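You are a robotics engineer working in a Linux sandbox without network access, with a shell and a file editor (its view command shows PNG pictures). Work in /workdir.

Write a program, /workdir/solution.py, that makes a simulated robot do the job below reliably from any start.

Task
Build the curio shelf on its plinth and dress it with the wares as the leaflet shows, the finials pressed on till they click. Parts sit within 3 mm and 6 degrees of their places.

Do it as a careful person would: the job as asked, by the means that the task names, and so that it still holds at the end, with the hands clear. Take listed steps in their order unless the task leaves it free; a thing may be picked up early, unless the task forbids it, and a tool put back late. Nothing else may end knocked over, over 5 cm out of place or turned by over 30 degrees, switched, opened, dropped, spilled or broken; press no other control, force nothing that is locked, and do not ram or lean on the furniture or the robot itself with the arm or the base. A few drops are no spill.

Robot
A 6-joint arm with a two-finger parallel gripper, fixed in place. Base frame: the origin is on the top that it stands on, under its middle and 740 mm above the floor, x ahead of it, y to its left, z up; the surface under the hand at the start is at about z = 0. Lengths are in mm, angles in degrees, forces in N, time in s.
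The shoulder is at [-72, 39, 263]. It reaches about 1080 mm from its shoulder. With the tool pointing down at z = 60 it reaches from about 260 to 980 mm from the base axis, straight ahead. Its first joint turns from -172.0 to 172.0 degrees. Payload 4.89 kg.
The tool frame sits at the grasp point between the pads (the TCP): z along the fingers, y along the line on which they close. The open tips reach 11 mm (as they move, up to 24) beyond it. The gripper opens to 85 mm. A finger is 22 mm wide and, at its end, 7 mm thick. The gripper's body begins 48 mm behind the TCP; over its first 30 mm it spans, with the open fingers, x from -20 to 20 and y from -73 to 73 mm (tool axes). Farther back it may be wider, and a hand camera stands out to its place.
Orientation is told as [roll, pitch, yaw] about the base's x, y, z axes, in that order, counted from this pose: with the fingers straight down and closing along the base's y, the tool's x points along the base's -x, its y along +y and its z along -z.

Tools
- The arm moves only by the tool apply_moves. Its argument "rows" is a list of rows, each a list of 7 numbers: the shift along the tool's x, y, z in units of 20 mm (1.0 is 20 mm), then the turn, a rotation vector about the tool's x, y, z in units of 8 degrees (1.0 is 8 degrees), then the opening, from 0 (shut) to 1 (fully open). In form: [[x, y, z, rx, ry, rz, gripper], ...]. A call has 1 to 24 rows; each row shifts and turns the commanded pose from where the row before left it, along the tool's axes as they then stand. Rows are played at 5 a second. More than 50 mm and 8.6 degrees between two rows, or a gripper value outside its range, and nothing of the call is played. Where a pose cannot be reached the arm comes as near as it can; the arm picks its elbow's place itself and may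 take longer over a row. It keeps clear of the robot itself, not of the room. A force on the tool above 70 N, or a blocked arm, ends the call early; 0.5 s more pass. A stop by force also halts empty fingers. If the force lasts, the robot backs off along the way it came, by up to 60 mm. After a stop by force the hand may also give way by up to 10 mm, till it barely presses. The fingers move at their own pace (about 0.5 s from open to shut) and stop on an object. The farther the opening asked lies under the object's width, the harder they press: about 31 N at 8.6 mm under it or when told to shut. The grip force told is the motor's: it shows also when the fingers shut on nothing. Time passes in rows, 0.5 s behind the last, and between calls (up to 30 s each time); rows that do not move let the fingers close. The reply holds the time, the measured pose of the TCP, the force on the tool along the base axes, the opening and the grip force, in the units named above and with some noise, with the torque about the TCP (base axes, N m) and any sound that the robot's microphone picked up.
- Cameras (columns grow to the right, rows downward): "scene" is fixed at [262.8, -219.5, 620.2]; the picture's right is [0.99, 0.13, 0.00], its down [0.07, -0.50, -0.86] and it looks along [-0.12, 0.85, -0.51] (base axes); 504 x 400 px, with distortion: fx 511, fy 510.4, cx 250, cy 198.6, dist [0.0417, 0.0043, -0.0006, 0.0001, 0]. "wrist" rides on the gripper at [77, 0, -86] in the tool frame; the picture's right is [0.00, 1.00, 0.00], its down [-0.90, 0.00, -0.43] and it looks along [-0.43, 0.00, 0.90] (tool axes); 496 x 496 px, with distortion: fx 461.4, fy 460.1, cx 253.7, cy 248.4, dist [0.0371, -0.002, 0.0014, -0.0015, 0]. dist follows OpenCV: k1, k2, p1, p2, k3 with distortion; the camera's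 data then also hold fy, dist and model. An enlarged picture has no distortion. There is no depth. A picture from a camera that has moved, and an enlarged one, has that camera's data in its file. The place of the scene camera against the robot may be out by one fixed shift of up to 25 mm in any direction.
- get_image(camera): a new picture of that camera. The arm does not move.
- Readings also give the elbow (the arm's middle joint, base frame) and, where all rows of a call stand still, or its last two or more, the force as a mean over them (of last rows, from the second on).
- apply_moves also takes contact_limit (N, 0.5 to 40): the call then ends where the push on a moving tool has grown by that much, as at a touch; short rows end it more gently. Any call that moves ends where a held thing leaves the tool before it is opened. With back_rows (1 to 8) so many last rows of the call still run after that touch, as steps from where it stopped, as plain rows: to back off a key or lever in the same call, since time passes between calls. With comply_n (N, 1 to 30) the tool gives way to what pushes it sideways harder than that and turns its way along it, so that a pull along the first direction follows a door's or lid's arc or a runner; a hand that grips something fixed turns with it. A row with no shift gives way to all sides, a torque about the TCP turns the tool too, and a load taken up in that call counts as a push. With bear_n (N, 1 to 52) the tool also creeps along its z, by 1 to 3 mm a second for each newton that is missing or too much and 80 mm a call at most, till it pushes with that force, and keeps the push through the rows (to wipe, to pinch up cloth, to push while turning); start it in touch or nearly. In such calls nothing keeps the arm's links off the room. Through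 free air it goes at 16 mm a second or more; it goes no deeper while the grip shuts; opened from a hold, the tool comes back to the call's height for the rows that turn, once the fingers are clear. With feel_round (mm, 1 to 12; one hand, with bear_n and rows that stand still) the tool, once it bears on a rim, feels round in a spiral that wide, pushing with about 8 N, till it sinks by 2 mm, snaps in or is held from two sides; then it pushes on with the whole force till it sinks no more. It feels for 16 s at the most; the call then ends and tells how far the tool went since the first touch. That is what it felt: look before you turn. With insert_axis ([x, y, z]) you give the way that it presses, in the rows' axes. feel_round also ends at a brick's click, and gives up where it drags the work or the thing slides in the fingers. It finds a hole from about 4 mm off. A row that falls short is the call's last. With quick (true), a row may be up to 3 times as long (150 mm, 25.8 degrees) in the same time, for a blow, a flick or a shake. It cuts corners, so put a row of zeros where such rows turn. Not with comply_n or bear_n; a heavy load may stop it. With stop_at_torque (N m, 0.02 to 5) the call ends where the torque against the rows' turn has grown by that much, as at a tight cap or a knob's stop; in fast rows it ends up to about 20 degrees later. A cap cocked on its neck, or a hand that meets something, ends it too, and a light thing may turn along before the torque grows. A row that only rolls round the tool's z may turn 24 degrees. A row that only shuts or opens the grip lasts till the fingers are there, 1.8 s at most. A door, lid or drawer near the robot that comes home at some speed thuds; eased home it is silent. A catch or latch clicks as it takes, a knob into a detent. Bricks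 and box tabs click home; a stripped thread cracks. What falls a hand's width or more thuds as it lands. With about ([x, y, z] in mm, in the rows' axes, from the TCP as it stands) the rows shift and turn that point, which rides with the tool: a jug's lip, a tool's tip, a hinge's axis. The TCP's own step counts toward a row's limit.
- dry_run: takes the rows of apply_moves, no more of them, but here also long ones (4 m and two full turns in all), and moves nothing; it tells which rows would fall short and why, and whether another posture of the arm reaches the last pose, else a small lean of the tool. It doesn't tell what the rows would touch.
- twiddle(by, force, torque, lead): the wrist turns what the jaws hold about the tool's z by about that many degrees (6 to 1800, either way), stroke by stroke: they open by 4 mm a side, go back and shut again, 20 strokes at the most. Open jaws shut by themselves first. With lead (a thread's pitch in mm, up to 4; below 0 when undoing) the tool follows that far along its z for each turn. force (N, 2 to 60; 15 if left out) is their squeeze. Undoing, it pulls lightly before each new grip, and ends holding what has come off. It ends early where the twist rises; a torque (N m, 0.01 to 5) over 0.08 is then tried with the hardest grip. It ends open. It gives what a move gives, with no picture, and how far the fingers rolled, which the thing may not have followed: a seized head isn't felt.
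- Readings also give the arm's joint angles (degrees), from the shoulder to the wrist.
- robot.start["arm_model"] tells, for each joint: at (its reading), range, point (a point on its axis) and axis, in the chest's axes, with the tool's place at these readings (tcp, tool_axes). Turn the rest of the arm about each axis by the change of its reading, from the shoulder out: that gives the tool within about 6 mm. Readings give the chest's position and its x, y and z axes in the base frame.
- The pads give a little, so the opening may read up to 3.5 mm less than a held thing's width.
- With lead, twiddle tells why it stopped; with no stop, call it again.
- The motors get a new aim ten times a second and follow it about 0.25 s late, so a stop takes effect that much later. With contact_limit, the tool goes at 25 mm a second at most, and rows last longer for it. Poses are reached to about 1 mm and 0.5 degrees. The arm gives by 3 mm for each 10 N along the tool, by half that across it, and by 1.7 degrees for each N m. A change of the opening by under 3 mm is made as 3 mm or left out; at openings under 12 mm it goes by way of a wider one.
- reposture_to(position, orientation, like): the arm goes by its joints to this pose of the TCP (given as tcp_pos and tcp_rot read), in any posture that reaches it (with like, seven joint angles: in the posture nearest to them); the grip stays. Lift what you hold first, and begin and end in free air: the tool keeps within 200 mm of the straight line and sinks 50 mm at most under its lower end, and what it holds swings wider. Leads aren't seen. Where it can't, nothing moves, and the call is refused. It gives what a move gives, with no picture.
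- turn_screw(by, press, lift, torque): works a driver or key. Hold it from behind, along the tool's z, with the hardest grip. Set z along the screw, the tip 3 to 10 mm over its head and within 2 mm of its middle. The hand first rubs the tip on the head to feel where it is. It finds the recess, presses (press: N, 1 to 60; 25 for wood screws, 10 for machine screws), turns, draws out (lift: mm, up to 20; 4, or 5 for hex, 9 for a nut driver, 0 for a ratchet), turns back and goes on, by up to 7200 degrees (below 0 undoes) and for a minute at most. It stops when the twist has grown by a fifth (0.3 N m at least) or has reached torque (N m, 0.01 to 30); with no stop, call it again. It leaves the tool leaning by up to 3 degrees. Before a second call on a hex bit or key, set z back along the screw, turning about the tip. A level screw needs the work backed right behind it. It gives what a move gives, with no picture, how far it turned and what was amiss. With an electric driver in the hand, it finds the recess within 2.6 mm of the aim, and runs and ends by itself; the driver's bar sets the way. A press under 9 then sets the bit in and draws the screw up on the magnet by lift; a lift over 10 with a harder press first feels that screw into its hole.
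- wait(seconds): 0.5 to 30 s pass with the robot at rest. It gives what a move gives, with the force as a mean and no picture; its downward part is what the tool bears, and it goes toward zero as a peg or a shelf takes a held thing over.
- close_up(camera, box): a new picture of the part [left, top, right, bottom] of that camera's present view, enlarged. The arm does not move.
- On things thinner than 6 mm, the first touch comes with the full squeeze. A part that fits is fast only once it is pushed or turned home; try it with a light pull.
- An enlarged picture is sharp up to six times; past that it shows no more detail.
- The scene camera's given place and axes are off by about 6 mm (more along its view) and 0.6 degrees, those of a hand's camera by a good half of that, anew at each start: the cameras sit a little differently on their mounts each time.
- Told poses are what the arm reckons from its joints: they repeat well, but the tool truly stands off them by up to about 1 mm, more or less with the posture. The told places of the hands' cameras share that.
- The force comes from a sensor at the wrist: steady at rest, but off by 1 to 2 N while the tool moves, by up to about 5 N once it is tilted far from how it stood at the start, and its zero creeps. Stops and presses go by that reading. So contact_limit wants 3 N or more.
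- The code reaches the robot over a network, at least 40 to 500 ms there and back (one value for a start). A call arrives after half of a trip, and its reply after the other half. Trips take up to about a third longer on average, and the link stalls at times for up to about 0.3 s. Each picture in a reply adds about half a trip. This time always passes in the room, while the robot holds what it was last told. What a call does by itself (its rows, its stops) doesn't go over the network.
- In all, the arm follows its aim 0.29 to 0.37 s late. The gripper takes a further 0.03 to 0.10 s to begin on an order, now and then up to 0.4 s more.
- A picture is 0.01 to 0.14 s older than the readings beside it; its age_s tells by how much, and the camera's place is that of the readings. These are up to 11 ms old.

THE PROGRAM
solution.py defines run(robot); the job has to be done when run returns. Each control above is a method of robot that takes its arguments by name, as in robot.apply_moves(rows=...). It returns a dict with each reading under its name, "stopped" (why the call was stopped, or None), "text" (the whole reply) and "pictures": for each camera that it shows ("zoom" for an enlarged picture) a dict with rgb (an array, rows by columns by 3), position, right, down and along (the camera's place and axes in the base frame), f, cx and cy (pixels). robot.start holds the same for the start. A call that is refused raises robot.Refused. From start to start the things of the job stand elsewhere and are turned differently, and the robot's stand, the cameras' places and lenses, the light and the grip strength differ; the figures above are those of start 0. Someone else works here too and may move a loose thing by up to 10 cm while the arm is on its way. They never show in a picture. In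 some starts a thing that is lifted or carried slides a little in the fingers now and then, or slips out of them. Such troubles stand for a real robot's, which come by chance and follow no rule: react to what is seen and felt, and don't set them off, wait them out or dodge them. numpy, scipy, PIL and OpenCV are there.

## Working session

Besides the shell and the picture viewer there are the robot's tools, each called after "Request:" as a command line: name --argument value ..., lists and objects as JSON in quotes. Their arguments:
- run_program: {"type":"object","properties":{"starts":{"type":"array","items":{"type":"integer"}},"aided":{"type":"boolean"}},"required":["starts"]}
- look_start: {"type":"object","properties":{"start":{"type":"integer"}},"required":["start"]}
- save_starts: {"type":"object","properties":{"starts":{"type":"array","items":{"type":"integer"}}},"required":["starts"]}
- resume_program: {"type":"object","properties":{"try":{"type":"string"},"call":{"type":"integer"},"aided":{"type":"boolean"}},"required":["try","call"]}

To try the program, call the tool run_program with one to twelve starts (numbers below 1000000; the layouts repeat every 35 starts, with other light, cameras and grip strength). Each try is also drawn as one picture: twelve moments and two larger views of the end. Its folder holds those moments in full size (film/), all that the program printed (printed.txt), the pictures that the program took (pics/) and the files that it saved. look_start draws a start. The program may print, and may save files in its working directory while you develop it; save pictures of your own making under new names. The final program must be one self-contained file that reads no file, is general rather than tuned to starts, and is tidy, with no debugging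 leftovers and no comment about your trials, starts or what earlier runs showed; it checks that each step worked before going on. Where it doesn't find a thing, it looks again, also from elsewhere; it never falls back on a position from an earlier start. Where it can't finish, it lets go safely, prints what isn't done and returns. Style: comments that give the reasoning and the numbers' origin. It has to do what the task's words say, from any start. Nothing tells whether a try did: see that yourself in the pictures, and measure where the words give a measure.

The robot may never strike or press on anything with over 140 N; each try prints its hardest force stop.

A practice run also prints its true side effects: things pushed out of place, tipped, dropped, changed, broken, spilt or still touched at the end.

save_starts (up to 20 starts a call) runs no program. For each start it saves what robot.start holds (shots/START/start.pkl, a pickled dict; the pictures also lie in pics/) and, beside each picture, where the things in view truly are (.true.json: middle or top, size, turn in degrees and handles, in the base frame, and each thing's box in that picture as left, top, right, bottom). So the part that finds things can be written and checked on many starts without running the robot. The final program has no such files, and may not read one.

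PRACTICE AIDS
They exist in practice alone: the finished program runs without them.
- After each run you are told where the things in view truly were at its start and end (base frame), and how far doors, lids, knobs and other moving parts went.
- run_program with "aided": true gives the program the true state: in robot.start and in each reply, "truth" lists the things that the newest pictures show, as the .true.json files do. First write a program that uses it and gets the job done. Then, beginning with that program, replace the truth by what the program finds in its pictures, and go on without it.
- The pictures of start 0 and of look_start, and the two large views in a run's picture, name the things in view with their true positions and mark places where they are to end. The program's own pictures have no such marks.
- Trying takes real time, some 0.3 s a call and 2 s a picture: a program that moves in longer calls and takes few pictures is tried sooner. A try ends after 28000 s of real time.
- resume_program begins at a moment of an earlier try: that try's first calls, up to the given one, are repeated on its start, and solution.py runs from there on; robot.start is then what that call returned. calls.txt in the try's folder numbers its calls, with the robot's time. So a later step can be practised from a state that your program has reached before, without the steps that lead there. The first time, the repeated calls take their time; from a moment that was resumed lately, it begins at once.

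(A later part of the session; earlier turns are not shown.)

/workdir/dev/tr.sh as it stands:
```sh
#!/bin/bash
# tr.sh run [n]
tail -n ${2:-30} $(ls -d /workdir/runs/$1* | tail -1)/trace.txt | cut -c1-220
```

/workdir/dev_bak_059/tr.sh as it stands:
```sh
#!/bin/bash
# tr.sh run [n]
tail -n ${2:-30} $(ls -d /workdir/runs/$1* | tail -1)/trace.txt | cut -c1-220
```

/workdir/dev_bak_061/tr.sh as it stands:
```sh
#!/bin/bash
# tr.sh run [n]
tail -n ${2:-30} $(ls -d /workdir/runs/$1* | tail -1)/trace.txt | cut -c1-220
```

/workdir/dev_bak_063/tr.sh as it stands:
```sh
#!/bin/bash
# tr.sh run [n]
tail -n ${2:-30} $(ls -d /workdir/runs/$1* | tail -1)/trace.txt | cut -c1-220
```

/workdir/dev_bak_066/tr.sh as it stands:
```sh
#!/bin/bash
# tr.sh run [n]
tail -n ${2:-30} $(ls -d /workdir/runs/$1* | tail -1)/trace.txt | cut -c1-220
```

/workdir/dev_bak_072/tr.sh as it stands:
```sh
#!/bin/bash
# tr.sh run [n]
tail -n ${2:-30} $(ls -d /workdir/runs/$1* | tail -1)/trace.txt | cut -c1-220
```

```bash
cd /workdir/dev; cat d_world.py
```

```text
# ------------------------------------------------------------------------------------------------
# The kit, and finding it on the table
# ------------------------------------------------------------------------------------------------

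class Trouble(Exception):
    """A step can't go on as planned, but may be tried again."""


class DeadEnd(Exception):
    """The job can't be finished."""


class Part:
    """A part of the kit: where it is (None while unknown), and its place in the plinth's frame."""

    def __init__(self, name, shape, x=0, z=0):
        self.name, self.shape, self.place = name, shape, shift(x, 0, z)
        self.pose = self.last_seen = None
        self.stand = None       # an upright's place in the rack
        self.done, self.searches = False, 0
        self.refound = False    # whether it has been searched for and found, and not touched since
        self.jolted = False     # whether something has fallen near it since it was put in its place

    def lose(self):
        self.last_seen, self.pose = carry(self.pose, self.shape.middle), None
        self.done, self.jolted, self.searches = False, False, 0

    def least_merit(self):
        """How well the part has to fit a close picture to count as being where it is expected.

        A board that has been moved along its length, or a toppled finial, still fits by half.
        One that has been searched for may lie where it shows badly.
        """
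        return GOOD_MERIT if self.refound else 0.55 if self.shape in WARES else 0.7


def leaflet_steps():
    """The parts in the leaflet's order; x runs to the right as one faces the name plate."""
    return [Part("left medium upright", MEDIUM, -120, 22),
            Part("middle medium upright", MEDIUM, 0, 22),
            Part("tallest upright", TALLEST, 120, 22),
            Part("red cup", RED_CUP, -60, 22 - RECESS_DEPTH),
            Part("vase", VASE, 62, 22 - RECESS_DEPTH),
            Part("long board", LONG_BOARD, -48, 82),
            Part("tall upright", TALL, -92, 92),
            Part("white cup", WHITE_CUP, -44, 92 - RECESS_DEPTH),
            Part("lower short upright", SHORT, 24, 92),
            Part("short board", SHORT_BOARD, 73, 132),
            Part("upper short upright", SHORT, 52, 142),
            Part("blue cup", BLUE_CUP, 88, 142 - RECESS_DEPTH),
            Part("top board", TOP_BOARD, -20, 182),
            Part("left finial", FINIAL, -20 - PIN_X, 192),
            Part("right finial", FINIAL, -20 + PIN_X, 192),
            Part("teapot", TEAPOT, -20, 192 - RECESS_DEPTH),
            Part("lid", LID, -20, 192 - RECESS_DEPTH + LID_SEAT)]


GOOD_MERIT = 0.38
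SHEET = Shape("dark", [block((-1300, 1300), (-1300, 1300), (-100, 0))])
SAG = 12        # about as far as a part may slide down between the pads at once


def merit(found):
    """One number for a fit. True ones reach 0.6 to 0.95; look-alikes mostly stay under 0.45."""
    return found.support * min(1, found.fill / 0.75) * min(1, found.seen / 40)


def distinct(shape, poses):
    """The poses, without those that lie in the same place as an earlier one."""
    middles = [carry(T, shape.middle) for T in poses]
    return [T for i, T in enumerate(poses)
            if all(np.linalg.norm(middles[i] - m) > 12 for m in middles[:i])]


def both_ways(shape, T):
    """T, and T turned end for end: a rough outline hardly tells which way round a thing lies."""
    middle = pose(carry(T, shape.middle))
    return [T] if is_spun(shape, T) else [T, middle @ turn(Z, 180) @ inverse(middle) @ T]


def faces(T, point):
    """Whether a point lies before a leaflet at pose T, so that it can be read from there."""
    return angle_between(carry(inverse(T), point) * (1, 1, 0), -Y) < 45


def rival_poses(shape, T):
    """Poses that a distant picture can't tell from T."""
    if shape is TEAPOT:
        return [T @ turn(Z, yaw) for yaw in range(0, 360, 24)]
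    return both_ways(shape, T)


class Clutter:
    """Whatever else stands about, as a map of cells that are taken up to one height."""

    CELL, CORNER, CELLS = 5, np.array([-1300, -1300]), 520

    def __init__(self, taken, height):
        self.away = distance_transform_edt(~taken) * self.CELL if taken.any() else taken + 1e3
        self.low, self.high = np.r_[self.CORNER, 0], np.r_[-self.CORNER, height]
        outlines = cv2.findContours(np.uint8(taken), cv2.RETR_EXTERNAL, cv2.CHAIN_APPROX_SIMPLE)[0]
        self.solids = [np.array([(*xy, z) for xy in outline[:, 0] * self.CELL + self.CORNER
                                 for z in (0, height)]) for outline in outlines]

    def depth(self, points):
        cells = ((points[:, :2] - self.CORNER) / self.CELL).round().astype(int)
        column, row = np.clip(cells, 0, self.CELLS - 1).T
        return -np.maximum(self.away[row, column], points[:, 2] - self.high[2])

    @classmethod
    def level(cls, views, images, z):
        return sum(view.level(image, z, cls.CORNER, cls.CELL, cls.CELLS)
                   for view, image in zip(views, images))

    @classmethod
    def table_outline(cls, views):
        """The corners of the rectangle round the table top."""
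        table = cls.level(views, [v.mask("table") for v in views], 0) > 0.6
        table = cv2.morphologyEx(table.astype(np.uint8), cv2.MORPH_OPEN, np.ones((7, 7)))
        outline = max(cv2.findContours(table, cv2.RETR_EXTERNAL, cv2.CHAIN_APPROX_SIMPLE)[0],
                      key=cv2.contourArea)
        return cv2.boxPoints(cv2.minAreaRect(outline)) * cls.CELL + cls.CORNER

    @classmethod
    def mapped(cls, views, known, outline):
        """Maps of unknown things. A cell is free from the height at which table shows in it."""
        unknown = [v.usable * v.apart_from(known) for v in views]
        table = [v.mask("table") * u for v, u in zip(views, unknown)]
        on_table = cv2.fillConvexPoly(np.zeros((cls.CELLS,) * 2, np.uint8),
                                      ((outline - cls.CORNER) / cls.CELL).astype(np.int32), 1)
        taken = (cls.level(views, unknown, 0) > 0.9) & (cv2.erode(on_table, np.ones((7, 7))) > 0)
        maps = []
        for z, height in ((0, 35), (30, 70), (65, 110)):
            taken &= cls.level(views, table, z) < 0.4
            taken = cv2.morphologyEx(taken.astype(np.uint8), cv2.MORPH_OPEN, np.ones((3, 3))) > 0
            maps.append((cls(taken, height), np.eye(4)))
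        return maps


def walls(outline):
    """What the arm keeps out of, round the table.

    The robot stands at a free corner, and walls run along the edges far from it. Furniture may
    stand beyond the other two; next to the robot, whose own links need the room, there is none.
    """
    wall = Shape("white", [block((10, 300), (-1500, 1500), (0, 1500))])
    furniture = Shape("dark", [block((150, 600), (450 * way, 1500 * way), (0, 1500))
                               for way in (1, -1)])
    for a, b in zip(outline, np.roll(outline, -1, axis=0)):
        out = unit((a + b) / 2 - outline.mean(0))
        yield wall if a @ out > 550 else furniture, turn(Z, heading(out)) @ shift(a @ out, 0, 0)


class Bench:
    """What is known of the table, and the moves and looks that keep it up to date."""

    def __init__(self, arm):
        self.arm, self.parts = arm, leaflet_steps()
        self.plinth = Part("plinth", PLINTH)
        self.rack = Part("rack", RACK)
        self.leaflet = Part("leaflet", LEAFLET)
        self.fixed, self.outline = [(STAND, np.eye(4))], None
        self.clutter = [(Clutter(np.zeros((Clutter.CELLS,) * 2, bool), 0), np.eye(4))]
        self.held = self.grip = None        # the part in the hand, and its pose in the tool frame
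        self.shaken = False                 # whether a fall may have upset other things
        self.shelf_lost = False             # whether there are signs that the plinth has been moved
        # The scene camera is aimed at the work.
        scene = arm.robot.start["pictures"]["scene"]
        eye, along = np.array(scene["position"]), np.array(scene["along"])
        self.bearing = heading(eye - along * eye[2] / along[2] - WAIST)

    def point(self, radius, z=0, turned=0):
        """A point so far from the robot towards the work, or at a bearing turned from that."""
        return carry(shift(*WAIST[:2], z) @ turn(Z, self.bearing + turned), radius * X)

    def things(self, *without):
        if self.held:
            self.held.pose = self.arm.tool @ self.grip
        everything = [self.plinth, self.rack, self.leaflet] + self.parts
        return [(p.shape, p.pose) for p in everything if p.pose is not None and p not in without]

    def obstacles(self, *without):
        return self.things(self.held, *without) + self.fixed + self.clutter

    def loose(self):
        """The parts that lie on the table."""
        return [p for p in self.parts if p.pose is not None and p is not self.held
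                and lowest(p.shape, p.pose) < 4]

    # ---- Getting about

    def hand(self):
        """The gap between the fingers, and points all over what they hold."""
        if self.held:
            return self.arm.gap, carry(self.grip, self.held.shape.skin)
        return self.arm.opening, NO_LOAD

    def room(self, poses):
        """The least room for the hand as it is now, with its load, at these poses."""
        gap, load = self.hand()
        return hand_clearance(poses, gap, self.obstacles(), load)

    def sight(self, part, T, tool):
        """The share of the part at pose T that other things leave in sight of the hand's camera."""
        points, eye = carry(T, part.shape.core[:40]), (tool @ MOUNT)[:3, 3]
        hidden = [shape.hides(carry(inverse(U), points), carry(inverse(U), eye), 0)
                  for shape, U in self.things(part)]
        return 1 - np.any(hidden, axis=0).mean()

    def clear_routes(self, start, goal, gap, load, obstacles):
        # Any loose part may have been moved since it was seen, so cross above the tallest of them.
        tallest = max([10] + [p.shape.high[2] for p in self.loose() if p.shape not in UPRIGHTS])
        aloft = obstacles + [(SHEET, shift(0, 0, tallest - 8))]

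        def room(poses):
            return hand_clearance(poses, gap, obstacles, load)

        def room_aloft(poses):
            """A load may sag in the fingers on the way."""
            sagged = [raised(T, -SAG) for T in poses[::2]] if len(load) else []
            return hand_clearance(poses + sagged, gap, aloft, load)
        return routes(start, goal, room, room_aloft)

    def has_way(self, T, gap, load, obstacles):
        """Whether a clear way leads from pose T to the free air high over the work."""
        above = hand_pose(self.point(550, 430), self.bearing)
        return any(self.clear_routes(T, above, gap, load, obstacles))

    def way_to(self, goal, then=()):
        """A clear path to goal, from where the arm can go on to the poses then; or None."""
        start, step = self.arm.aim, 30 if self.held else 45
        for A, B in self.clear_routes(start, goal, *self.hand(), self.obstacles()):
            over = sweep(A, B, step)
            if self.arm.reaches([A, *over[::-(len(over) // 8 + 1)][::-1], goal, *then]):
                # The arm lags by a third of a second: a still row stops it cutting a corner.
                legs = line(start, A, step), over, line(B, goal, step)
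                return [T for leg in legs for T in leg + leg[-1:]]
            dbg('dry run fails')
        return None

    def follow(self, path, **options):
        """Plays a path and returns why it stopped short, or None. A lost load is a Trouble."""
        gap = self.arm.gap
        stop = self.arm.play(path, **options)
        if stop: dbg('stop',stop[:90],self.arm.tool[:3,3],self.arm.force,self.arm.gap)
        if self.held and (self.arm.gap < gap - 4 or stop and "left" in stop):
            part = self.held
            self.arm.set_fingers(0)
            dbg('DROP',self.held.name,stop,self.arm.gap,(self.arm.tool@self.grip)[:3,3])
            if self.arm.gap > 3:        # a tapered part can slide a long way and still be held
                raise Trouble(f"the {part.name} slid in the fingers")
            self.held, self.shaken, part.pose = None, True, self.arm.tool @ self.grip
            part.lose()
            raise Trouble(f"the {part.name} slipped out of the fingers")
        return stop

    def move(self, goal, step, **options):
        """Goes straight to goal, in rows of step mm, and settles there."""
        return self.follow(line(self.arm.aim, goal, step) + [goal], **options)

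    def travel(self, goal, then=()):
        path = self.way_to(goal, then)
        if path is None:
            raise Trouble("there is no clear way for the arm")
        if self.follow(path):
            raise Trouble("the arm was stopped on its way")

    def face(self, point, distance, yaws=(0, 35, -35, 70, -70, 110, -110, 150, -150),
             leans=(0, -15, 15, -30, 30)):
        """Aims the camera at point, from the first free one of these directions (0 is outward)."""
        if not self.held and hand_clearance([self.arm.aim], FULL_GAP, self.obstacles()) > 20:
            self.arm.opening = FULL_GAP     # open fingers hide less of the picture's middle
        outward = heading(point - WAIST)
        for further, lean, yaw in itertools.product((0, 80), leans, yaws):
            T = look_pose(point, outward + yaw, distance + further, lean)
            if arm_at(T)[1] > 6 and self.room([T]) > 20:
                path = self.way_to(T)
                if path and not self.follow(path):
                    return True
        return False

    # ---- Finding things

    def sweep_views(self, offsets, rings):
        """Pictures from high up, at these bearings from the work's, on (radius, lean) rings."""
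        views = []
        for radius, lean in rings:
            # Right of -92 degrees the stand's post is in the forearm's way.
            bearings = np.unique(np.maximum(self.bearing + np.array(offsets), -92))
            if heading(self.arm.aim[:3, 3] - WAIST) > bearings.mean():
                bearings = bearings[::-1]
            for bearing in bearings:
                T = hand_pose(self.point(radius, 430, bearing - self.bearing), bearing, lean)
                path = self.way_to(T) if self.room([T]) > 20 else None
                if path and not self.follow(path):
                    views.append(self.arm.look())
        return views

    def first_sweep(self):
        return self.sweep_views((-50, -25, 0, 25, 50), ((500, 0), (430, 22)))

    def second_sweep(self):
        return self.sweep_views((-62, -37, -12, 12, 37, 62), ((680, 8), (480, 12)))

    def search(self, views, shape, rest, others, count):
        """Fits of a shape that rests on the table as in the pose rest, the best first."""
        if not views:
            return []
        # From one yaw to the next the shape's ends move by about 9 mm.
        step = 360 if is_spun(shape, rest) else np.clip(500 / shape.radius, 3, 30)
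        yaws = np.arange(0, 360, step)
< truncated lines 312-316 >
...+ shape.radius / 20)
                for T in itertools.islice(likely, count) for U in both_ways(probe, T)]
        return sorted(fits, key=merit, reverse=True)

    def inspect(self, part, T):
        """Takes a close picture of what seems to be the part at pose T, and fits it there."""
        if not self.face(carry(T, part.shape.middle), 220 + 0.5 * part.shape.radius):
            return Fit(T, 0.0, 0.0, 0.0)
        view = self.arm.look(part.shape, T)
        return max((fit([view], part.shape, U, on_level(U), self.things(part), 6)
                    for U in rival_poses(part.shape, T)), key=merit)

    def find(self, part, views):
        """Looks for a part as the kit is laid out. A close picture has to agree."""
        fits = self.search(views, part.shape, usual_rest(part.shape), self.things(), 4)
        for T in distinct(part.shape, [f.pose for f in fits if merit(f) > 0.35])[:3]:
            close = self.inspect(part, T)
            dbg('find',part.name,T[:2,3].round(),'close',close.pose[:3,3],heading(close.pose[:3,0]),*close[1:])
            if merit(close) > GOOD_MERIT:
                part.pose = close.pose
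                return

    def look_from_sides(self, point, distance, *enlarged):
        """Pictures of a point from four sides, or as many of them as the arm can get to."""
        yaws = np.array([-135, -45, 45, 135]) * (1 if posture(self.arm.aim)[5] > 0 else -1)
        return [self.arm.look(*enlarged) for yaw in yaws
                if self.face(point, distance, (yaw, yaw + 25, yaw - 25))]

    def can_rest(self, shape, T, others):
        """Whether a part can be at pose T: in nothing, and steady on the table or on something."""
        skin, core = carry(T, shape.skin), carry(T, shape.core)
        within = sum((s.depth(carry(inverse(U), core)) > 0).mean() for s, U in others
                     if (shape, s) != (LID, TEAPOT))
        # Things of the same size and colour may stand about; they were there before.
        if within > 0.15 or (self.clutter[0][0].depth(core) >= 0).mean() > 0.6:
            return False
        if shape is FINIAL and T[2, 2] < -0.7:      # it can't stand on its dome
            return False
        # A ware has many ways to lie on the bare table; a flat part lies on a face.
        steady = shape not in BOARDS + UPRIGHTS or np.abs(T[2, :3]).max() > 0.98
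        return (steady and abs(skin[:, 2].min()) < 4
                or clearance(skin, self.things() + self.clutter) < 4)

    def search_anyhow(self, views, shape, centre, radius, hints, others):
        """Fits of a shape in any pose near centre, the best first; hints are poses to try too."""
        if len(views) < 2:
            return []
        freedom, fits = (5, 5, 5, 10, 10, 10), []
        poses = tumbled(views, shape, centre, radius, others, self.clutter)
        # A round ware shows few edges when it stands on its foot or rim, and so scores low there.
        rests = [resting(shape, Y, tilt) for tilt in (0, tilts(shape)[0])]
        poses += [pose(carry(T, shape.middle) - carry(rest, shape.middle)) @ rest
                  for T in distinct(shape, poses)[:2] for rest in rests if is_spun(shape, rest)]
        # The teapot's belly has the same outline whichever way up it lies.
        belly = shift(0, 0, TEAPOT.middle[2])
        poses += [T @ belly @ turn(axis, 180) @ inverse(belly)
                  for T in poses[:2] for axis in (X, Y, Z) if shape is TEAPOT]
        for T in hints + poses:
            found = fit(views, shape, T, freedom, others, 4)
            if 0.4 < merit(found) < 0.85:       # it may have settled on some of the edges only
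                found = max(found, fit(views, shape, found.pose, freedom, others, 8), key=merit)
            dbg('  anyhow',carry(found.pose,shape.middle),found.pose[2,:3],*found[1:],self.can_rest(shape,found.pose,others))
            if merit(found) > 0.35 and self.can_rest(shape, found.pose, others):
                fits.append(found)
        # A pose that is mostly hidden may fit well by chance.
        return sorted(fits, key=lambda f: (0.4 - merit(f)) * np.sqrt(f.seen))

    def pick_out(self, part, views, spot, others):
        """The pose of a part that lies anyhow near a spot, from far views, then close; or None."""
        shape, fits = part.shape, []
        # What falls near its place, or near the rack, may well have dropped in.
        places = [T for T in (part.pose, self.plinth.pose @ part.place, part.stand)
                  if T is not None and (T is part.pose or plan_distance(T[:3, 3], spot) < 60)]
        hints = [raised(T, height) for T in places for height in (0, 8)]
        guesses = [f.pose for f in self.search_anyhow(views, shape, spot, 170, hints, others)]
        for T in distinct(shape, guesses[:1] + places + distinct(shape, guesses)[1:3]):
            if all(merit(f) < 0.8 for f in fits):
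                middle = carry(T, shape.middle)
                close = self.look_from_sides(middle, 230 + shape.radius, shape, T)
                dbg('close',part.name,middle,len(close))
                close += views if len(close) < 2 else []    # at the end of its reach
                likely = both_ways(shape, T) + hints
                fits += self.search_anyhow(close, shape, middle, 20, likely, others)[:1]
        found = max(fits, key=merit, default=None)
        if found is None or merit(found) < 0.58:
            return None
        dbg('FOUND',part.name,carry(found.pose,shape.middle),found.pose[2,:3],merit(found))
        return right_way_up(shape, levelled(shape, found.pose))

    def upset(self, parts, views):
        """Those of the parts that the views show not to be where they were."""
        def has_moved(p):
            found = fit(views, p.shape, p.pose, (2, 2, 2, 2, 2, 2), self.things(p), 3)
            moved = np.linalg.norm(carry(found.pose - p.pose, p.shape.middle))
            dbg('  check',p.name,moved,*found[1:])
            # From this far, woodwork that hasn't moved scores 0.7 and more, and wares 0.6.
            least = 0.55 if p.shape.colour == "wood" else 0.4
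            return found.seen > 100 and (merit(found) < least or moved > 5.5)
        # A finial that has clicked is fast.
        return [p for p in parts if not (p.done and p.shape is FINIAL) and has_moved(p)]

    def woodwork(self):
        """The plinth with the boards and uprights built on it, and the shape of them all."""
        wood = [self.plinth] + [p for p in self.parts if p.done and p.shape in BOARDS + UPRIGHTS]
        return wood, joined([(p.shape, p.place) for p in wood])

    def move_shelf(self, T):
        """Notes that the plinth, with all that stands on it, is at pose T."""
        change = T @ inverse(self.plinth.pose)
        for p in [self.plinth] + [p for p in self.parts if p.done]:
            p.pose = change @ p.pose

    def find_shelf(self):
        """Looks for the shelf round where it stood: someone may have moved it by up to 10 cm."""
        (wood, shape), T, self.shelf_lost = self.woodwork(), self.plinth.pose, False
        views = self.look_from_sides(carry(T, shape.middle), 480)
        if not views:
            return
        others = self.things(*wood, *(p for p in self.parts if p.done))
        yaws = heading(T[:3, 0]) + np.arange(-60, 61, 3)
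        likely = candidates(views, shape, np.eye(4), T[:3, 3], 130, yaws, others)
        found = max((fit(views, shape, U, on_level(U, 0.3, 0.1), others, 12)
                     for U in (T, *itertools.islice(likely, 4))), key=merit)
        dbg('SHELF',difference(T,found.pose),*found[1:])
        if merit(found) > 0.5:
            self.move_shelf(found.pose)

    def find_near(self, part, spot):
        """Looks for a part round a spot, and for any that its fall has upset there."""
        views = self.look_from_sides(spot * (1, 1, 0.5), 420)
        dbg('near',part.name,spot,len(views))
        if self.upset([self.plinth], views):
            self.find_shelf()
        near = [p for p in self.parts
                if self.shaken and p.pose is not None and plan_distance(p.pose[:3, 3], spot) < 250]
        doubtful, self.shaken = self.upset(near, views), False
        for p in near:
            p.jolted = p.done and p.shape in WARES
        # A small shape may fit a piece of a larger one, but not the other way round.
        for p in sorted([part, *doubtful], key=lambda p: -p.shape.radius):
            # One that was only covered passes the test once the thing on it is known.
            if p is not part and not self.upset([p], views):
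                doubtful.remove(p)
            elif (T := self.pick_out(p, views, spot, self.things(*doubtful))) is not None:
                p.pose, p.done, p.refound = T, False, True
                doubtful = [other for other in doubtful if other is not p]
        for p in self.upset(doubtful, views):
            dbg('UPSET',p.name)
            p.lose()
        return part.pose is not None

    def find_again(self, part):
        """Looks for a lost part round where it was last seen, then all over the table."""
        part.searches += 1
        if part.last_seen is not None and self.find_near(part, part.last_seen):
            return
        shape, views = part.shape, self.first_sweep() + self.second_sweep()
        fits = [found for tilt in (0, tilts(shape)[0])
                for found in self.search(views, shape, resting(shape, Y, tilt), self.things(), 8)
                if merit(found) > 0.3 and self.can_rest(shape, found.pose, self.things())]
        for T in distinct(shape, [f.pose for f in sorted(fits, key=merit, reverse=True)])[:3]:
            if self.find_near(part, carry(T, shape.middle)):
                return

    def find_fixtures(self, views):
        """Finds plinth, leaflet and full rack, and returns the merit of the poorest of the fits."""
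        known, least = [], 1
        for thing in (self.plinth, self.leaflet, self.rack):
            shape = FULL_RACK if thing is self.rack else thing.shape
            if thing is not self.plinth or not self.arm.optics.calibrated:
                fits = self.search(views, shape, np.eye(4), known, 6)
                if shape is LEAFLET:    # its outline is much the same from behind
                    fits = [f for f in fits if faces(f.pose, self.plinth.pose[:3, 3])]
                dbg('find',shape.colour,[round(float(merit(f)),2) for f in fits[:3]])
                if not fits:
                    return 0
                thing.pose, least = flat(fits[0].pose), min(least, merit(fits[0]))
            known.append((shape, thing.pose))
        uprights = [p for p in self.parts if p.shape in UPRIGHTS]
        for shape, T in zip(RACK_ORDER, RACK_PLACES):
            part = next(p for p in uprights if p.shape is shape)
            part.pose = part.stand = self.rack.pose @ T
            uprights.remove(part)
        return least

    def find_parts(self, views):
        """Finds what hasn't been found yet, the large things first: they then mask the pictures."""
        for part in sorted(self.parts, key=lambda p: -p.shape.radius):
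            if part.pose is None:
                self.find(part, views)
        return all(p.pose is not None for p in self.parts)

    def survey(self):
        """The first look round: the table and its walls, the kit, and what else stands there."""
        arm = self.arm
        # An arm that starts beyond the post has to swing clear of it before it draws in.
        start = posture(arm.aim)
        if start[0] < np.radians(-105):
            arm.play(sweep(arm.aim, from_posture(np.r_[np.radians(-100), start[1:]]), 45))
        views = self.first_sweep() or [arm.look()]
        arm.optics.learn_table(views, self.point(450))
        self.outline = Clutter.table_outline(views)
        self.fixed += walls(self.outline)
        dbg('table',self.outline.round().tolist(),[T[:2,3].round().tolist() for s,T in self.fixed[1:]])
        # True fits score from 0.45 up while the camera's mount is unknown, and 0.7 thereafter.
        if self.find_fixtures(views) < 0.42:
            views += self.second_sweep()
            if self.find_fixtures(views) < 0.25:
                raise DeadEnd("the plinth, the rack or the leaflet is not to be seen")
        self.study_plinth()
        if self.find_fixtures(views) < 0.6 or not self.find_parts(views):
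            views += self.second_sweep()
            self.find_fixtures(views)
            self.find_parts(views)
        for part in self.parts:
            if part.pose is None:
                self.find_again(part)
        self.clutter = Clutter.mapped(views, self.things(), self.outline)

    def study_plinth(self):
        """Looks at the plinth from all sides, to calibrate the camera and find the name plate."""
        T = self.plinth.pose
        along = heading(T[:3, 0]) - heading(T[:3, 3] - WAIST)
        yaws = sorted((along + k * 90 + 180) % 360 - 180 for k in range(4))
        views = [self.arm.look() for yaw, distance in zip(yaws, (300, 230, 300, 230))
                 if self.face(carry(T, 22 * Z), distance, (yaw, yaw + 20, yaw - 20), (0, -15, -30))]
        # A mount that is 8 mm off sets views from opposite sides 16 mm apart.
        for reach in (20, 8):
            T = calibrate(self.arm.optics, views, PLINTH, T, self.things(self.plinth), reach)

        def plate(U):
            """How much less red the pictures are where the plate would be: it is brass."""
            points = carry(U, NAME_PLATE)
            shown = [1 - v.sample(v.mask("wood"), v.project(points)[0]).mean() for v in views
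                     if carry(inverse(U), v.camera[:3, 3])[1] < -85]
            return np.mean(shown) if shown else 0.5
        dbg('mount',difference(np.eye(4),self.arm.optics.mount_error),'plate',plate(T),plate(T@turn(Z,180)),len(views),'offset',self.arm.offset)
        T = max(T, T @ turn(Z, 180), key=plate)
        self.plinth.pose = fit(views, PLINTH, T, on_level(T), self.things(self.plinth), 2).pose

    def free_spots(self, part):
        """Bare places in easy reach where the part could be put down: roomy ones near it first."""
        scored, obstacles = [], self.obstacles(part)
        for turned, radius in itertools.product(range(-60, 61, 4), range(380, 760, 30)):
            spot = self.point(radius, 0, max(turned, -80 - self.bearing))
            edge = inside(self.outline, spot)
            # Past 120 mm round the part even a leaning hand has no use for more room.
            reach = 80 + part.shape.radius
            room = min(edge, reach + clearance(np.array([[*spot[:2], 5, reach]]), obstacles))
            if room > min(part.shape.radius, 30) + 20 and edge > part.shape.radius + 40:
                scored.append((0.05 * np.linalg.norm(spot - part.pose[:3, 3]) - room, spot))
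        spots = []
        for _, spot in sorted(scored, key=lambda pair: pair[0]):
            if all(np.linalg.norm(spot - other) > 80 for other in spots):
                spots.append(spot)
        return spots[:5]
```

```bash
cd /workdir/dev; for s in 197 199 206; do ./tr.sh 073_start$s 1 >/dev/null 2>&1; done; ls ../runs/073_start197; grep -n -E "^ *(==|DROP|TROUBLE|FOUND|STOP|stop)|DROP|TROUBLE|FOUND|STOP" ../runs/073_start197/trace.txt | cut -c1-200 | tail -50
```

```text
calls.txt
film
film.png
fits.pkl
log.pkl
pics
printed.txt
snaps.pkl
solution.py
trace.txt
85:[191] DROP (test) tallest upright [ 391.85 -324.27  171.5 ]
86:[191] TROUBLE test drop tallest upright 
116:[216] FOUND tallest upright [ 389.57 -274.77   73.1 ] [0.01 0.   1.  ] 0.96
153:[270] DROP (test) red cup [ 251.15 -549.28   22.69]
154:[270] TROUBLE test drop red cup 
190:[295] FOUND red cup [ 250.95 -550.63   32.34] [ 0.01 -0.01  1.  ] 0.97
256:[394] TROUBLE the white cup isn't where it was 
278:[419] FOUND white cup [ 110.82 -397.12   13.66] [-0. -0.  1.] 0.90
304:[457] DROP (test) lower short upright [ 329.36 -518.08  222.46]
305:[457] TROUBLE test drop lower short upright 
343:[482] FOUND lower short upright [ 345.93 -503.17   17.17] [ 0.91  0.42 -0.01] 0.85
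416:[552] FOUND top board [ 349.67 -560.98    9.41] [0. 0. 1.] 0.94
419:[555] TROUBLE the lower short upright isn't where it was 
445:[580] FOUND lower short upright [ 322.46 -444.95   16.9 ] [-0.9  -0.43 -0.  ] 0.89
473:[611] FOUND lower short upright [ 330.92 -411.62   16.04] [-0.94 -0.32  0.1 ] 0.86
501:[642] FOUND lower short upright [ 328.56 -409.2    14.11] [-0.96 -0.17  0.23] 0.81
545:[688] FOUND lower short upright [ 327.94 -408.11   14.01] [ 0.95 -0.32 -0.  ] 0.86
639:[826] TROUBLE the lower short upright doesn't go into its place 
819:[1104] TROUBLE the lower short upright doesn't go into its place 
975:[1346] TROUBLE the lower short upright doesn't go into its place 
1152:[1626] TROUBLE the lower short upright doesn't go into its place 
1307:[1869] FOUND lower short upright [ 215.68 -357.73    4.87] [ 1.   -0.   -0.01] 0.90
1318:[1885] STOP 
```

```bash
cd /workdir/dev; sed -n 416,680p ../runs/073_start197/trace.txt | grep -v anyhow | cut -c1-190
```

```text
[552] FOUND top board [ 349.67 -560.98    9.41] [0. 0. 1.] 0.94
[552] == slide lower short upright [ 320.98 -425.71   16.71] [ 318.46 -445.5    49.95] [-12.07  43.35   0.  ] [  4. 101. -69.]
[555]  refit lower short upright [-0.28 -0.74 -0.3   0.55 -0.26 -0.01] 0.21 0.9761467 192.03
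[555] TROUBLE the lower short upright isn't where it was 
[568] near lower short upright [ 326.34 -444.97   16.99] 4
[568]   check plinth 2.46 0.82 0.99855316 1836.27
[580] close lower short upright [ 322.45 -445.31   17.05] 4
[580] FOUND lower short upright [ 322.46 -444.95   16.9 ] [-0.9  -0.43 -0.  ] 0.89
[580] == slide lower short upright [ 330.78 -426.76   17.05] [ 334.76 -489.75   51.45] [-18.51  49.66   0.  ] [-9. 98. 43.]
[584]  refit lower short upright [-0.21  0.58 -0.53  0.19 -0.06  0.03] 0.86 0.97243214 375.45
[599] near lower short upright [ 306.75 -402.78   17.1 ] 4
[599]   check plinth 2.65 0.75 0.9978434 1769.15
[611] close lower short upright [ 330.83 -412.16   15.81] 4
[611] FOUND lower short upright [ 330.92 -411.62   16.04] [-0.94 -0.32  0.1 ] 0.86
[611] == slide lower short upright [ 314.26 -422.5    13.92] [ 333.8  -458.56   51.45] [-6.83 36.36  0.  ] [  2. 102. -79.]
[615]  refit lower short upright [-0.02  0.38  0.3   0.08  0.09  0.  ] 0.86 0.94976366 296.90
[630] near lower short upright [ 326.3  -387.05   15.99] 4
[630]   check plinth 1.84 0.78 0.99778587 1589.83
[642] close lower short upright [ 328.62 -409.62   14.35] 4
[642] FOUND lower short upright [ 328.56 -409.2    14.11] [-0.96 -0.17  0.23] 0.81
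[642] == slide lower short upright [ 312.64 -420.44    9.71] [ 336.98 -395.05   51.15] [-21.14  13.35   0.  ] [ 12.  92. -10.]
[645]  refit lower short upright [-0.1   0.4   0.34  0.05  0.09 -0.03] 0.87 0.95128185 254.82
[646]   slide 3 [-0.04 -0.53  3.04] [0. 0. 0.]
[647]   slide 1.60 [ 0.06 -0.53  2.04] [0.3 0.  0.4]
[648]   slide 0.28 [-0.04 -0.53 -0.06] [0.4 0.1 0.2]
[649]   slide -1.08 [ 0.66  0.27 -1.06] [ 0.3 -0.2  0.3]
[650]   slide -2.42 [-0.14  0.77 -1.86] [0.5 0.2 0.4]
[651]   slide -3.74 [-0.44 -0.23 -3.46] [-0.4  0.9  3.6]
[652]   slide -4.42 [-3.54  2.27 -4.46] [ 0.8 -0.3  0.2]
[653]   slide -5.78 [-7.54  4.47 -5.66] [ 0.5 -0.1  0. ]
[654]   slide -7.18 [-10.24   7.07  -7.06] [ 0.5 -0.2 -0.2]
[655]   slide -8.62 [-14.04   8.77  -8.56] [1.3 0.  2.8]
[656]   slide -9.46 [-17.94  11.07  -9.56] [ 0.7 -0.3  0.2]
[661]  refit lower short upright [ 0.2  -0.58  0.58  0.15  0.03 -0.03] 0.26 0.47718433 440.28
[664]  refit blue cup [-0.77 -0.09 -0.12 -0.   -0.02  0.  ] 0.96 0.84418494 110.14
[664]  refit top board [-1.23 -0.1  -0.13 -0.01 -0.08 -0.04] 0.92 0.9949944 917.55
[664]  refit lid [-0.18 -0.2   0.04  0.   -0.    0.  ] 0.79 0.984488 91.78
[664]   check plinth 1.49 0.88 1.0 299.64
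[676] near lower short upright [ 307.56 -395.23   14.32] 4
[676]   check plinth 2.63 0.74 1.0 1716.35
[688] close lower short upright [ 327.9  -408.62   14.07] 4
[688] FOUND lower short upright [ 327.94 -408.11   14.01] [ 0.95 -0.32 -0.  ] 0.86
[688] == lower short upright put_aside [ 310.86 -418.52   14.14] [ 199.02 -356.35    5.  ] [-18.  84.  73.] [-0. 90. 63.]
[692]  refit lower short upright [ 0.03  0.31  0.43 -0.09 -0.06  0.01] 0.85 0.9027719 363.76
[695]  refit lower short upright [-0.09  0.28  0.33  0.01  0.08  0.07] 0.89 0.9386649 352.07
[695]  at grip [-0.17  0.42  0.49 -0.15 -0.09 -0.25]
[696]  gap 58.00 58 [-0.12  0.06  0.87]
[698]  held [-0.33 -0.36  0.04 -0.07  0.24 -0.06] 0.86 0.92329305 327.60
[701]  held [ 0.07  0.08 -0.14  0.02  0.15  0.14] 0.94 0.9246575 327.60
[702] stop stopped in row 16: the force on the tool changed by as much as was asked; the commanded po [ 210.34 -349.84   22.05] [ 0.3 -0.1  0.8] 58.00
[702]  aside [ 0.25 -0.21 -0.38  0.14  0.09 -0.09] [ 0.3 -0.1  0.8]
[705]  refit lower short upright [ 0.48  0.08 -0.2   0.05 -0.04 -0.03] 0.87 0.90710855 391.04
[708]  refit lower short upright [-0.14 -1.34 -0.63 -0.07  0.   -0.01] 0.91 0.91995704 409.22
[708]  refit lid [ 0.74  0.46 -0.12 -0.    0.    0.01] 0.84 0.9895672 109.22
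[708]   check plinth 1.13 0.68 1.0 535.78
[708] == lower short upright put_aside [ 198.93 -357.85    4.65] [ 385.18 -370.12   17.43] [ -1. 126.  88.] [52. 74. 12.]
[711]  refit lower short upright [-0.07  1.03  0.17 -0.04  0.31 -0.16] 0.94 0.9894547 348.29
[714]  refit lower short upright [-0.46  0.13 -0.06 -0.23  0.03 -0.  ] 0.95 0.99997646 328.51
[714]  at grip [ 0.72  0.06  0.99  0.16 -0.16  0.27]
[715]  gap 58.00 58 [-0.88  0.59  0.29]
[717]  held [ 0.18  0.11 -0.02 -0.   -0.08 -0.01] 0.92 0.99856263 284.64
[720]  held [ 0.08  0.1  -0.06  0.07  0.14  0.03] 0.88 0.97768545 281.78
[720]  miss [-0.7   0.62 32.99  0.02  0.07  0.04]
[722]  held [ 0.01  0.07 -0.11  0.08  0.02 -0.02] 0.88 0.8800029 281.80
[722]  miss [-0.85  0.74 -0.01  0.09  0.08  0.01]
[724]  held [ 0.03  0.04 -0.11  0.09  0.02  0.01] 0.84 0.8752963 281.81
[724]  miss [-0.82  0.78 -0.12  0.18  0.1   0.02]
[726]  held [ 0.03  0.01 -0.17  0.09  0.06 -0.04] 0.86 0.8855132 284.90
[726]  miss [-0.79  0.78 -0.39  0.27  0.16 -0.02]
[733]   feel 8.55 [ 6.63 -0.42 -5.42] [ 3.24 -0.06 -2.12]
[734]   feel 8.55 [ 6.63 -0.42 -5.42] [ 3.27 -0.17 -2.2 ]
[735]   feel 8.55 [ 6.63 -0.42 -5.42] [ 3.26 -0.21 -2.2 ]
[736]   feel 8.55 [ 6.63 -0.42 -5.42] [ 3.26 -0.21 -2.23]
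[737]   feel 8.55 [ 6.63 -0.42 -5.42] [ 3.27 -0.2  -2.21]
[738]  down 8.55 [ 6.63 -0.42 -5.42 -0.1   0.08 -0.18] [-0.2   0.13  3.93] 9
[740]  held [ 0.06 -0.02 -0.2   0.05  0.03  0.01] 0.85 0.93036366 284.93
[740]  miss [-0.6   0.62  4.84 -0.24  0.15  0.02]
[742]  held [ 0.03  0.   -0.21  0.07  0.07 -0.  ] 0.85 0.89469695 284.96
[742]  miss [-0.61  0.19  0.24 -0.17  0.2  -0.01]
[748]   feel 8.37 [ 6.64 -0.51 -5.11] [ 2.87  0.02 -1.99]
[749]   feel 8.37 [ 6.64 -0.51 -5.11] [ 2.91 -0.07 -2.  ]
[750]   feel 8.37 [ 6.64 -0.61 -5.11] [ 2.92 -0.09 -2.06]
[751]   feel 8.37 [ 6.64 -0.61 -5.11] [ 2.89 -0.09 -2.04]
[752]   feel 8.27 [ 6.5  -0.61 -5.13] [ 5.66 -0.01 -3.83]
[753]  down 8.27 [ 6.58 -0.61 -5.19 -0.11  0.08 -0.03] [-0.06  0.32  4.28] 9
[755]  held [ 0.06 -0.02 -0.19  0.06  0.02  0.01] 0.85 0.93302137 285.00
[755]  miss [-0.46  0.4   4.85 -0.11  0.22  0.02]
[757]  held [ 0.01  0.02 -0.19  0.06  0.07 -0.01] 0.85 0.88953316 285.03
[757]  miss [-0.34  0.4  -0.63 -0.05  0.29 -0.01]
[763]   feel 7.73 [ 5.73 -0.47 -5.26] [ 1.92  0.16 -1.26]
[764]   feel 7.73 [ 5.73 -0.47 -5.26] [ 3.31  0.16 -2.02]
[765]   feel 7.73 [ 5.67 -0.57 -5.34] [ 3.35  0.07 -2.1 ]
[766]   feel 7.73 [ 5.67 -0.57 -5.34] [ 3.36  0.   -2.11]
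[767]   feel 7.73 [ 5.67 -0.57 -5.34] [ 3.3  -0.05 -2.08]
[768]  down 7.73 [ 5.67 -0.57 -5.34 -0.03 -0.11  0.07] [-0.04  0.25  3.87] 9
[770]  held [ 0.06 -0.01 -0.13  0.03 -0.02  0.02] 0.83 0.93978006 285.06
[770]  miss [ 0.69  1.09  3.84 -0.    0.27  0.01]
[772]  held [ 0.    0.01 -0.15  0.05  0.07 -0.03] 0.83 0.88101155 285.07
[772]  miss [-0.8   0.5  -0.82  0.05  0.34 -0.03]
[778]   feel 7.46 [ 5.51 -0.61 -5.11] [ 3.3   0.04 -2.33]
[779]   feel 7.46 [ 5.46 -0.61 -5.19] [ 3.75  0.01 -2.75]
[780]   feel 7.46 [ 5.4  -0.6  -5.27] [ 3.66  0.   -2.88]
[781]   feel 7.56 [ 5.48 -0.7  -5.34] [ 1.22 -0.06 -1.06]
[782]   feel 7.46 [ 5.34 -0.6  -5.35] [ 3.44  0.05 -2.46]
[783]  down 7.46 [ 5.39 -0.49 -5.63 -0.19  0.24 -0.14] [ 0.02 -0.12  4.27] 9
[785]  held [ 0.06 -0.02 -0.12  0.02 -0.02  0.03] 0.85 0.9106168 285.10
[785]  miss [-3.84  0.56  4.06 -0.24 -0.07 -0.  ]
[787]  held [ 0.01  0.01 -0.1   0.04  0.03 -0.  ] 0.85 0.8863697 286.01
[787]  miss [-1.4   0.07 -0.74 -0.22 -0.03  0.02]
[789]  held [ 0.01  0.01 -0.08  0.02  0.03 -0.01] 0.81 0.8790533 286.03
[789]  miss [-1.38  0.08 -0.82 -0.19 -0.01  0.02]
[791]  held [ 0.01  0.   -0.06  0.02  0.02  0.  ] 0.83 0.88554573 286.05
[791]  miss [-1.38  0.08 -0.88 -0.17  0.01  0.02]
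[798]   feel 7.12 [ 5.5  -0.43 -4.55] [ 1.25  0.02 -0.89]
[799]   feel 7.02 [ 5.36 -0.43 -4.57] [ 3.41  0.02 -2.23]
[800]   feel 7.02 [ 5.31 -0.43 -4.65] [ 3.36 -0.01 -2.3 ]
[801]   feel 7.02 [ 5.31 -0.43 -4.65] [ 3.32 -0.04 -2.35]
[802]   feel 7.02 [ 5.19 -0.42 -4.81] [ 3.75 -0.06 -2.41]
[803]   feel 7.02 [ 5.19 -0.42 -4.81] [ 3.62 -0.06 -2.5 ]
[804]  down 7.02 [ 5.19 -0.42 -4.81 -0.11  0.18 -0.08] [-0.09 -0.01  4.41] 10
[806]  held [ 0.06 -0.02 -0.05 -0.   -0.04 -0.  ] 0.84 0.9350903 286.06
[806]  miss [-1.27  2.72  4.36 -0.15 -0.02 -0.01]
[808]  held [-0.02 -0.01 -0.07  0.01  0.05  0.01] 0.83 0.8917354 286.06
[808]  miss [-1.91  0.33 -0.02 -0.16  0.04  0.02]
[810]  held [ 0.01 -0.01 -0.04 -0.01  0.   -0.  ] 0.83 0.8915362 286.08
[810]  miss [-1.89  0.33 -0.16 -0.17  0.04  0.02]
[812]  held [ 0.    0.   -0.03  0.01  0.01  0.  ] 0.83 0.88818365 286.09
[812]  miss [-1.88  0.33 -0.19 -0.16  0.05  0.02]
[819]   feel 6.94 [ 4.91 -0.85 -5.06] [ 1.36  0.22 -1.43]
[820]   feel 6.84 [ 4.71 -0.74 -5.16] [ 3.52  0.17 -2.59]
[821]   feel 6.84 [ 4.71 -0.84 -5.16] [ 3.43  0.12 -2.72]
[822]   feel 6.84 [ 4.65 -0.84 -5.24] [ 3.31  0.15 -2.81]
[823]   feel 6.84 [ 4.65 -0.84 -5.24] [ 3.28  0.15 -2.87]
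[824]   feel 6.94 [ 4.74 -0.84 -5.3 ] [ 0.95  0.07 -1.05]
[825]  down 6.94 [ 4.54 -0.83 -5.41 -0.1   0.16 -0.07] [ 0.08 -0.08  4.05] 10
[826] TROUBLE the lower short upright doesn't go into its place 
[839] SHELF [ 0.63 -0.59  0.34 -0.07  0.06  0.14] 0.72 0.88220894 9940.79
[840]  held [ 0.06 -0.16 -0.03 -0.09 -0.16  0.07] 0.87 0.9983722 285.92
[844]  held [ 0.04  0.05 -0.04 -0.01  0.08 -0.05] 0.86 0.9834833 286.04
[844]  miss [-0.51  1.55 32.8   0.1   0.41 -0.08]
[846]  held [-0.04  0.04 -0.04  0.04  0.05 -0.04] 0.85 0.89948136 286.06
[846]  miss [-0.66  1.5  -0.25  0.15  0.47 -0.1 ]
[848]  held [-0.    0.01 -0.01  0.02  0.01  0.01] 0.84 0.8982378 286.06
[848]  miss [-0.66  1.51 -0.36  0.17  0.48 -0.08]
[850]  held [ 0.    0.01 -0.02  0.02  0.01 -0.  ] 0.86 0.904635 286.07
[850]  miss [-0.66  1.52 -0.37  0.2   0.48 -0.09]
[858]   feel 6.79 [ 5.39 -1.27 -4.14] [ 2.95  0.07 -1.9 ]
[859]   feel 6.79 [ 5.39 -1.27 -4.14] [ 3.18  0.03 -2.1 ]
[860]   feel 6.69 [ 5.31 -1.28 -4.08] [ 3.17 -0.01 -2.08]
[861]   feel 6.69 [ 5.31 -1.38 -4.09] [ 3.13 -0.08 -2.09]
[862]   feel 6.69 [ 5.31 -1.38 -4.09] [ 3.09 -0.11 -2.11]
[863]  down 6.69 [ 5.31 -1.38 -4.09 -0.   -0.22  0.27] [-0.13  0.1   3.72] 10
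[865]  held [ 0.04 -0.03  0.   -0.02 -0.05  0.  ] 0.85 0.91069186 286.06
[865]  miss [-0.51  1.53  3.32 -0.12  0.05  0.4 ]
[867]  held [-0.01  0.01 -0.02  0.    0.03 -0.01] 0.84 0.89028376 286.07
[867]  miss [-0.42  1.52  0.09 -0.12  0.08  0.39]
[869]  held [-0.01 -0.   -0.02  0.    0.02  0.  ] 0.84 0.9003823 286.08
[869]  miss [-0.43  1.52  0.08 -0.12  0.1   0.39]
[871]  held [ 0.01 -0.01  0.   -0.02 -0.01 -0.  ] 0.84 0.8979158 286.08
[871]  miss [-0.42  1.51  0.08 -0.14  0.09  0.39]
[879]   feel 6.65 [ 5.41 -1.19 -3.88] [ 2.2   0.46 -1.76]
[880]   feel 6.65 [ 5.29 -1.18 -4.04] [ 2.7   0.34 -1.96]
[881]   feel 6.65 [ 5.29 -1.18 -4.04] [ 2.72  0.38 -2.12]
[882]   feel 6.55 [ 4.85 -1.25 -4.47] [ 5.67  0.35 -3.7 ]
[883]   feel 6.55 [ 4.8  -1.24 -4.55] [ 3.41  0.23 -2.11]
[884]  down 6.55 [ 4.82 -1.24 -4.69  0.22  0.19 -0.22] [0.26 0.   3.9 ] 10
[886]  held [ 0.05 -0.04 -0.02 -0.02 -0.06  0.  ] 0.85 0.9200595 286.05
[886]  miss [-0.98  1.49  3.26 -0.18  0.03  0.4 ]
[888]  held [-0.02  0.02 -0.02  0.01  0.03  0.  ] 0.85 0.91101265 286.05
[888]  miss [-1.06  1.28 -0.15 -0.14  0.06  0.39]
[890]  held [-0.01  0.01 -0.    0.    0.01 -0.  ] 0.85 0.8987725 286.07
[890]  miss [-1.17  1.28 -0.15 -0.14  0.07  0.39]
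[892]  held [ 0.    0.   -0.    0.01  0.    0.01] 0.84 0.88671494 286.06
[892]  miss [-1.17  1.28 -0.16 -0.12  0.07  0.4 ]
[900]   feel 7.00 [ 5.11 -1.61 -4.91] [ 3.22  0.42 -1.72]
[901]   feel 7.00 [ 5.23 -1.22 -4.73] [ 2.92 -0.63 -2.68]
[902]   feel 7.00 [ 5.24 -1.12 -4.73] [ 3.67  0.27 -1.92]
```

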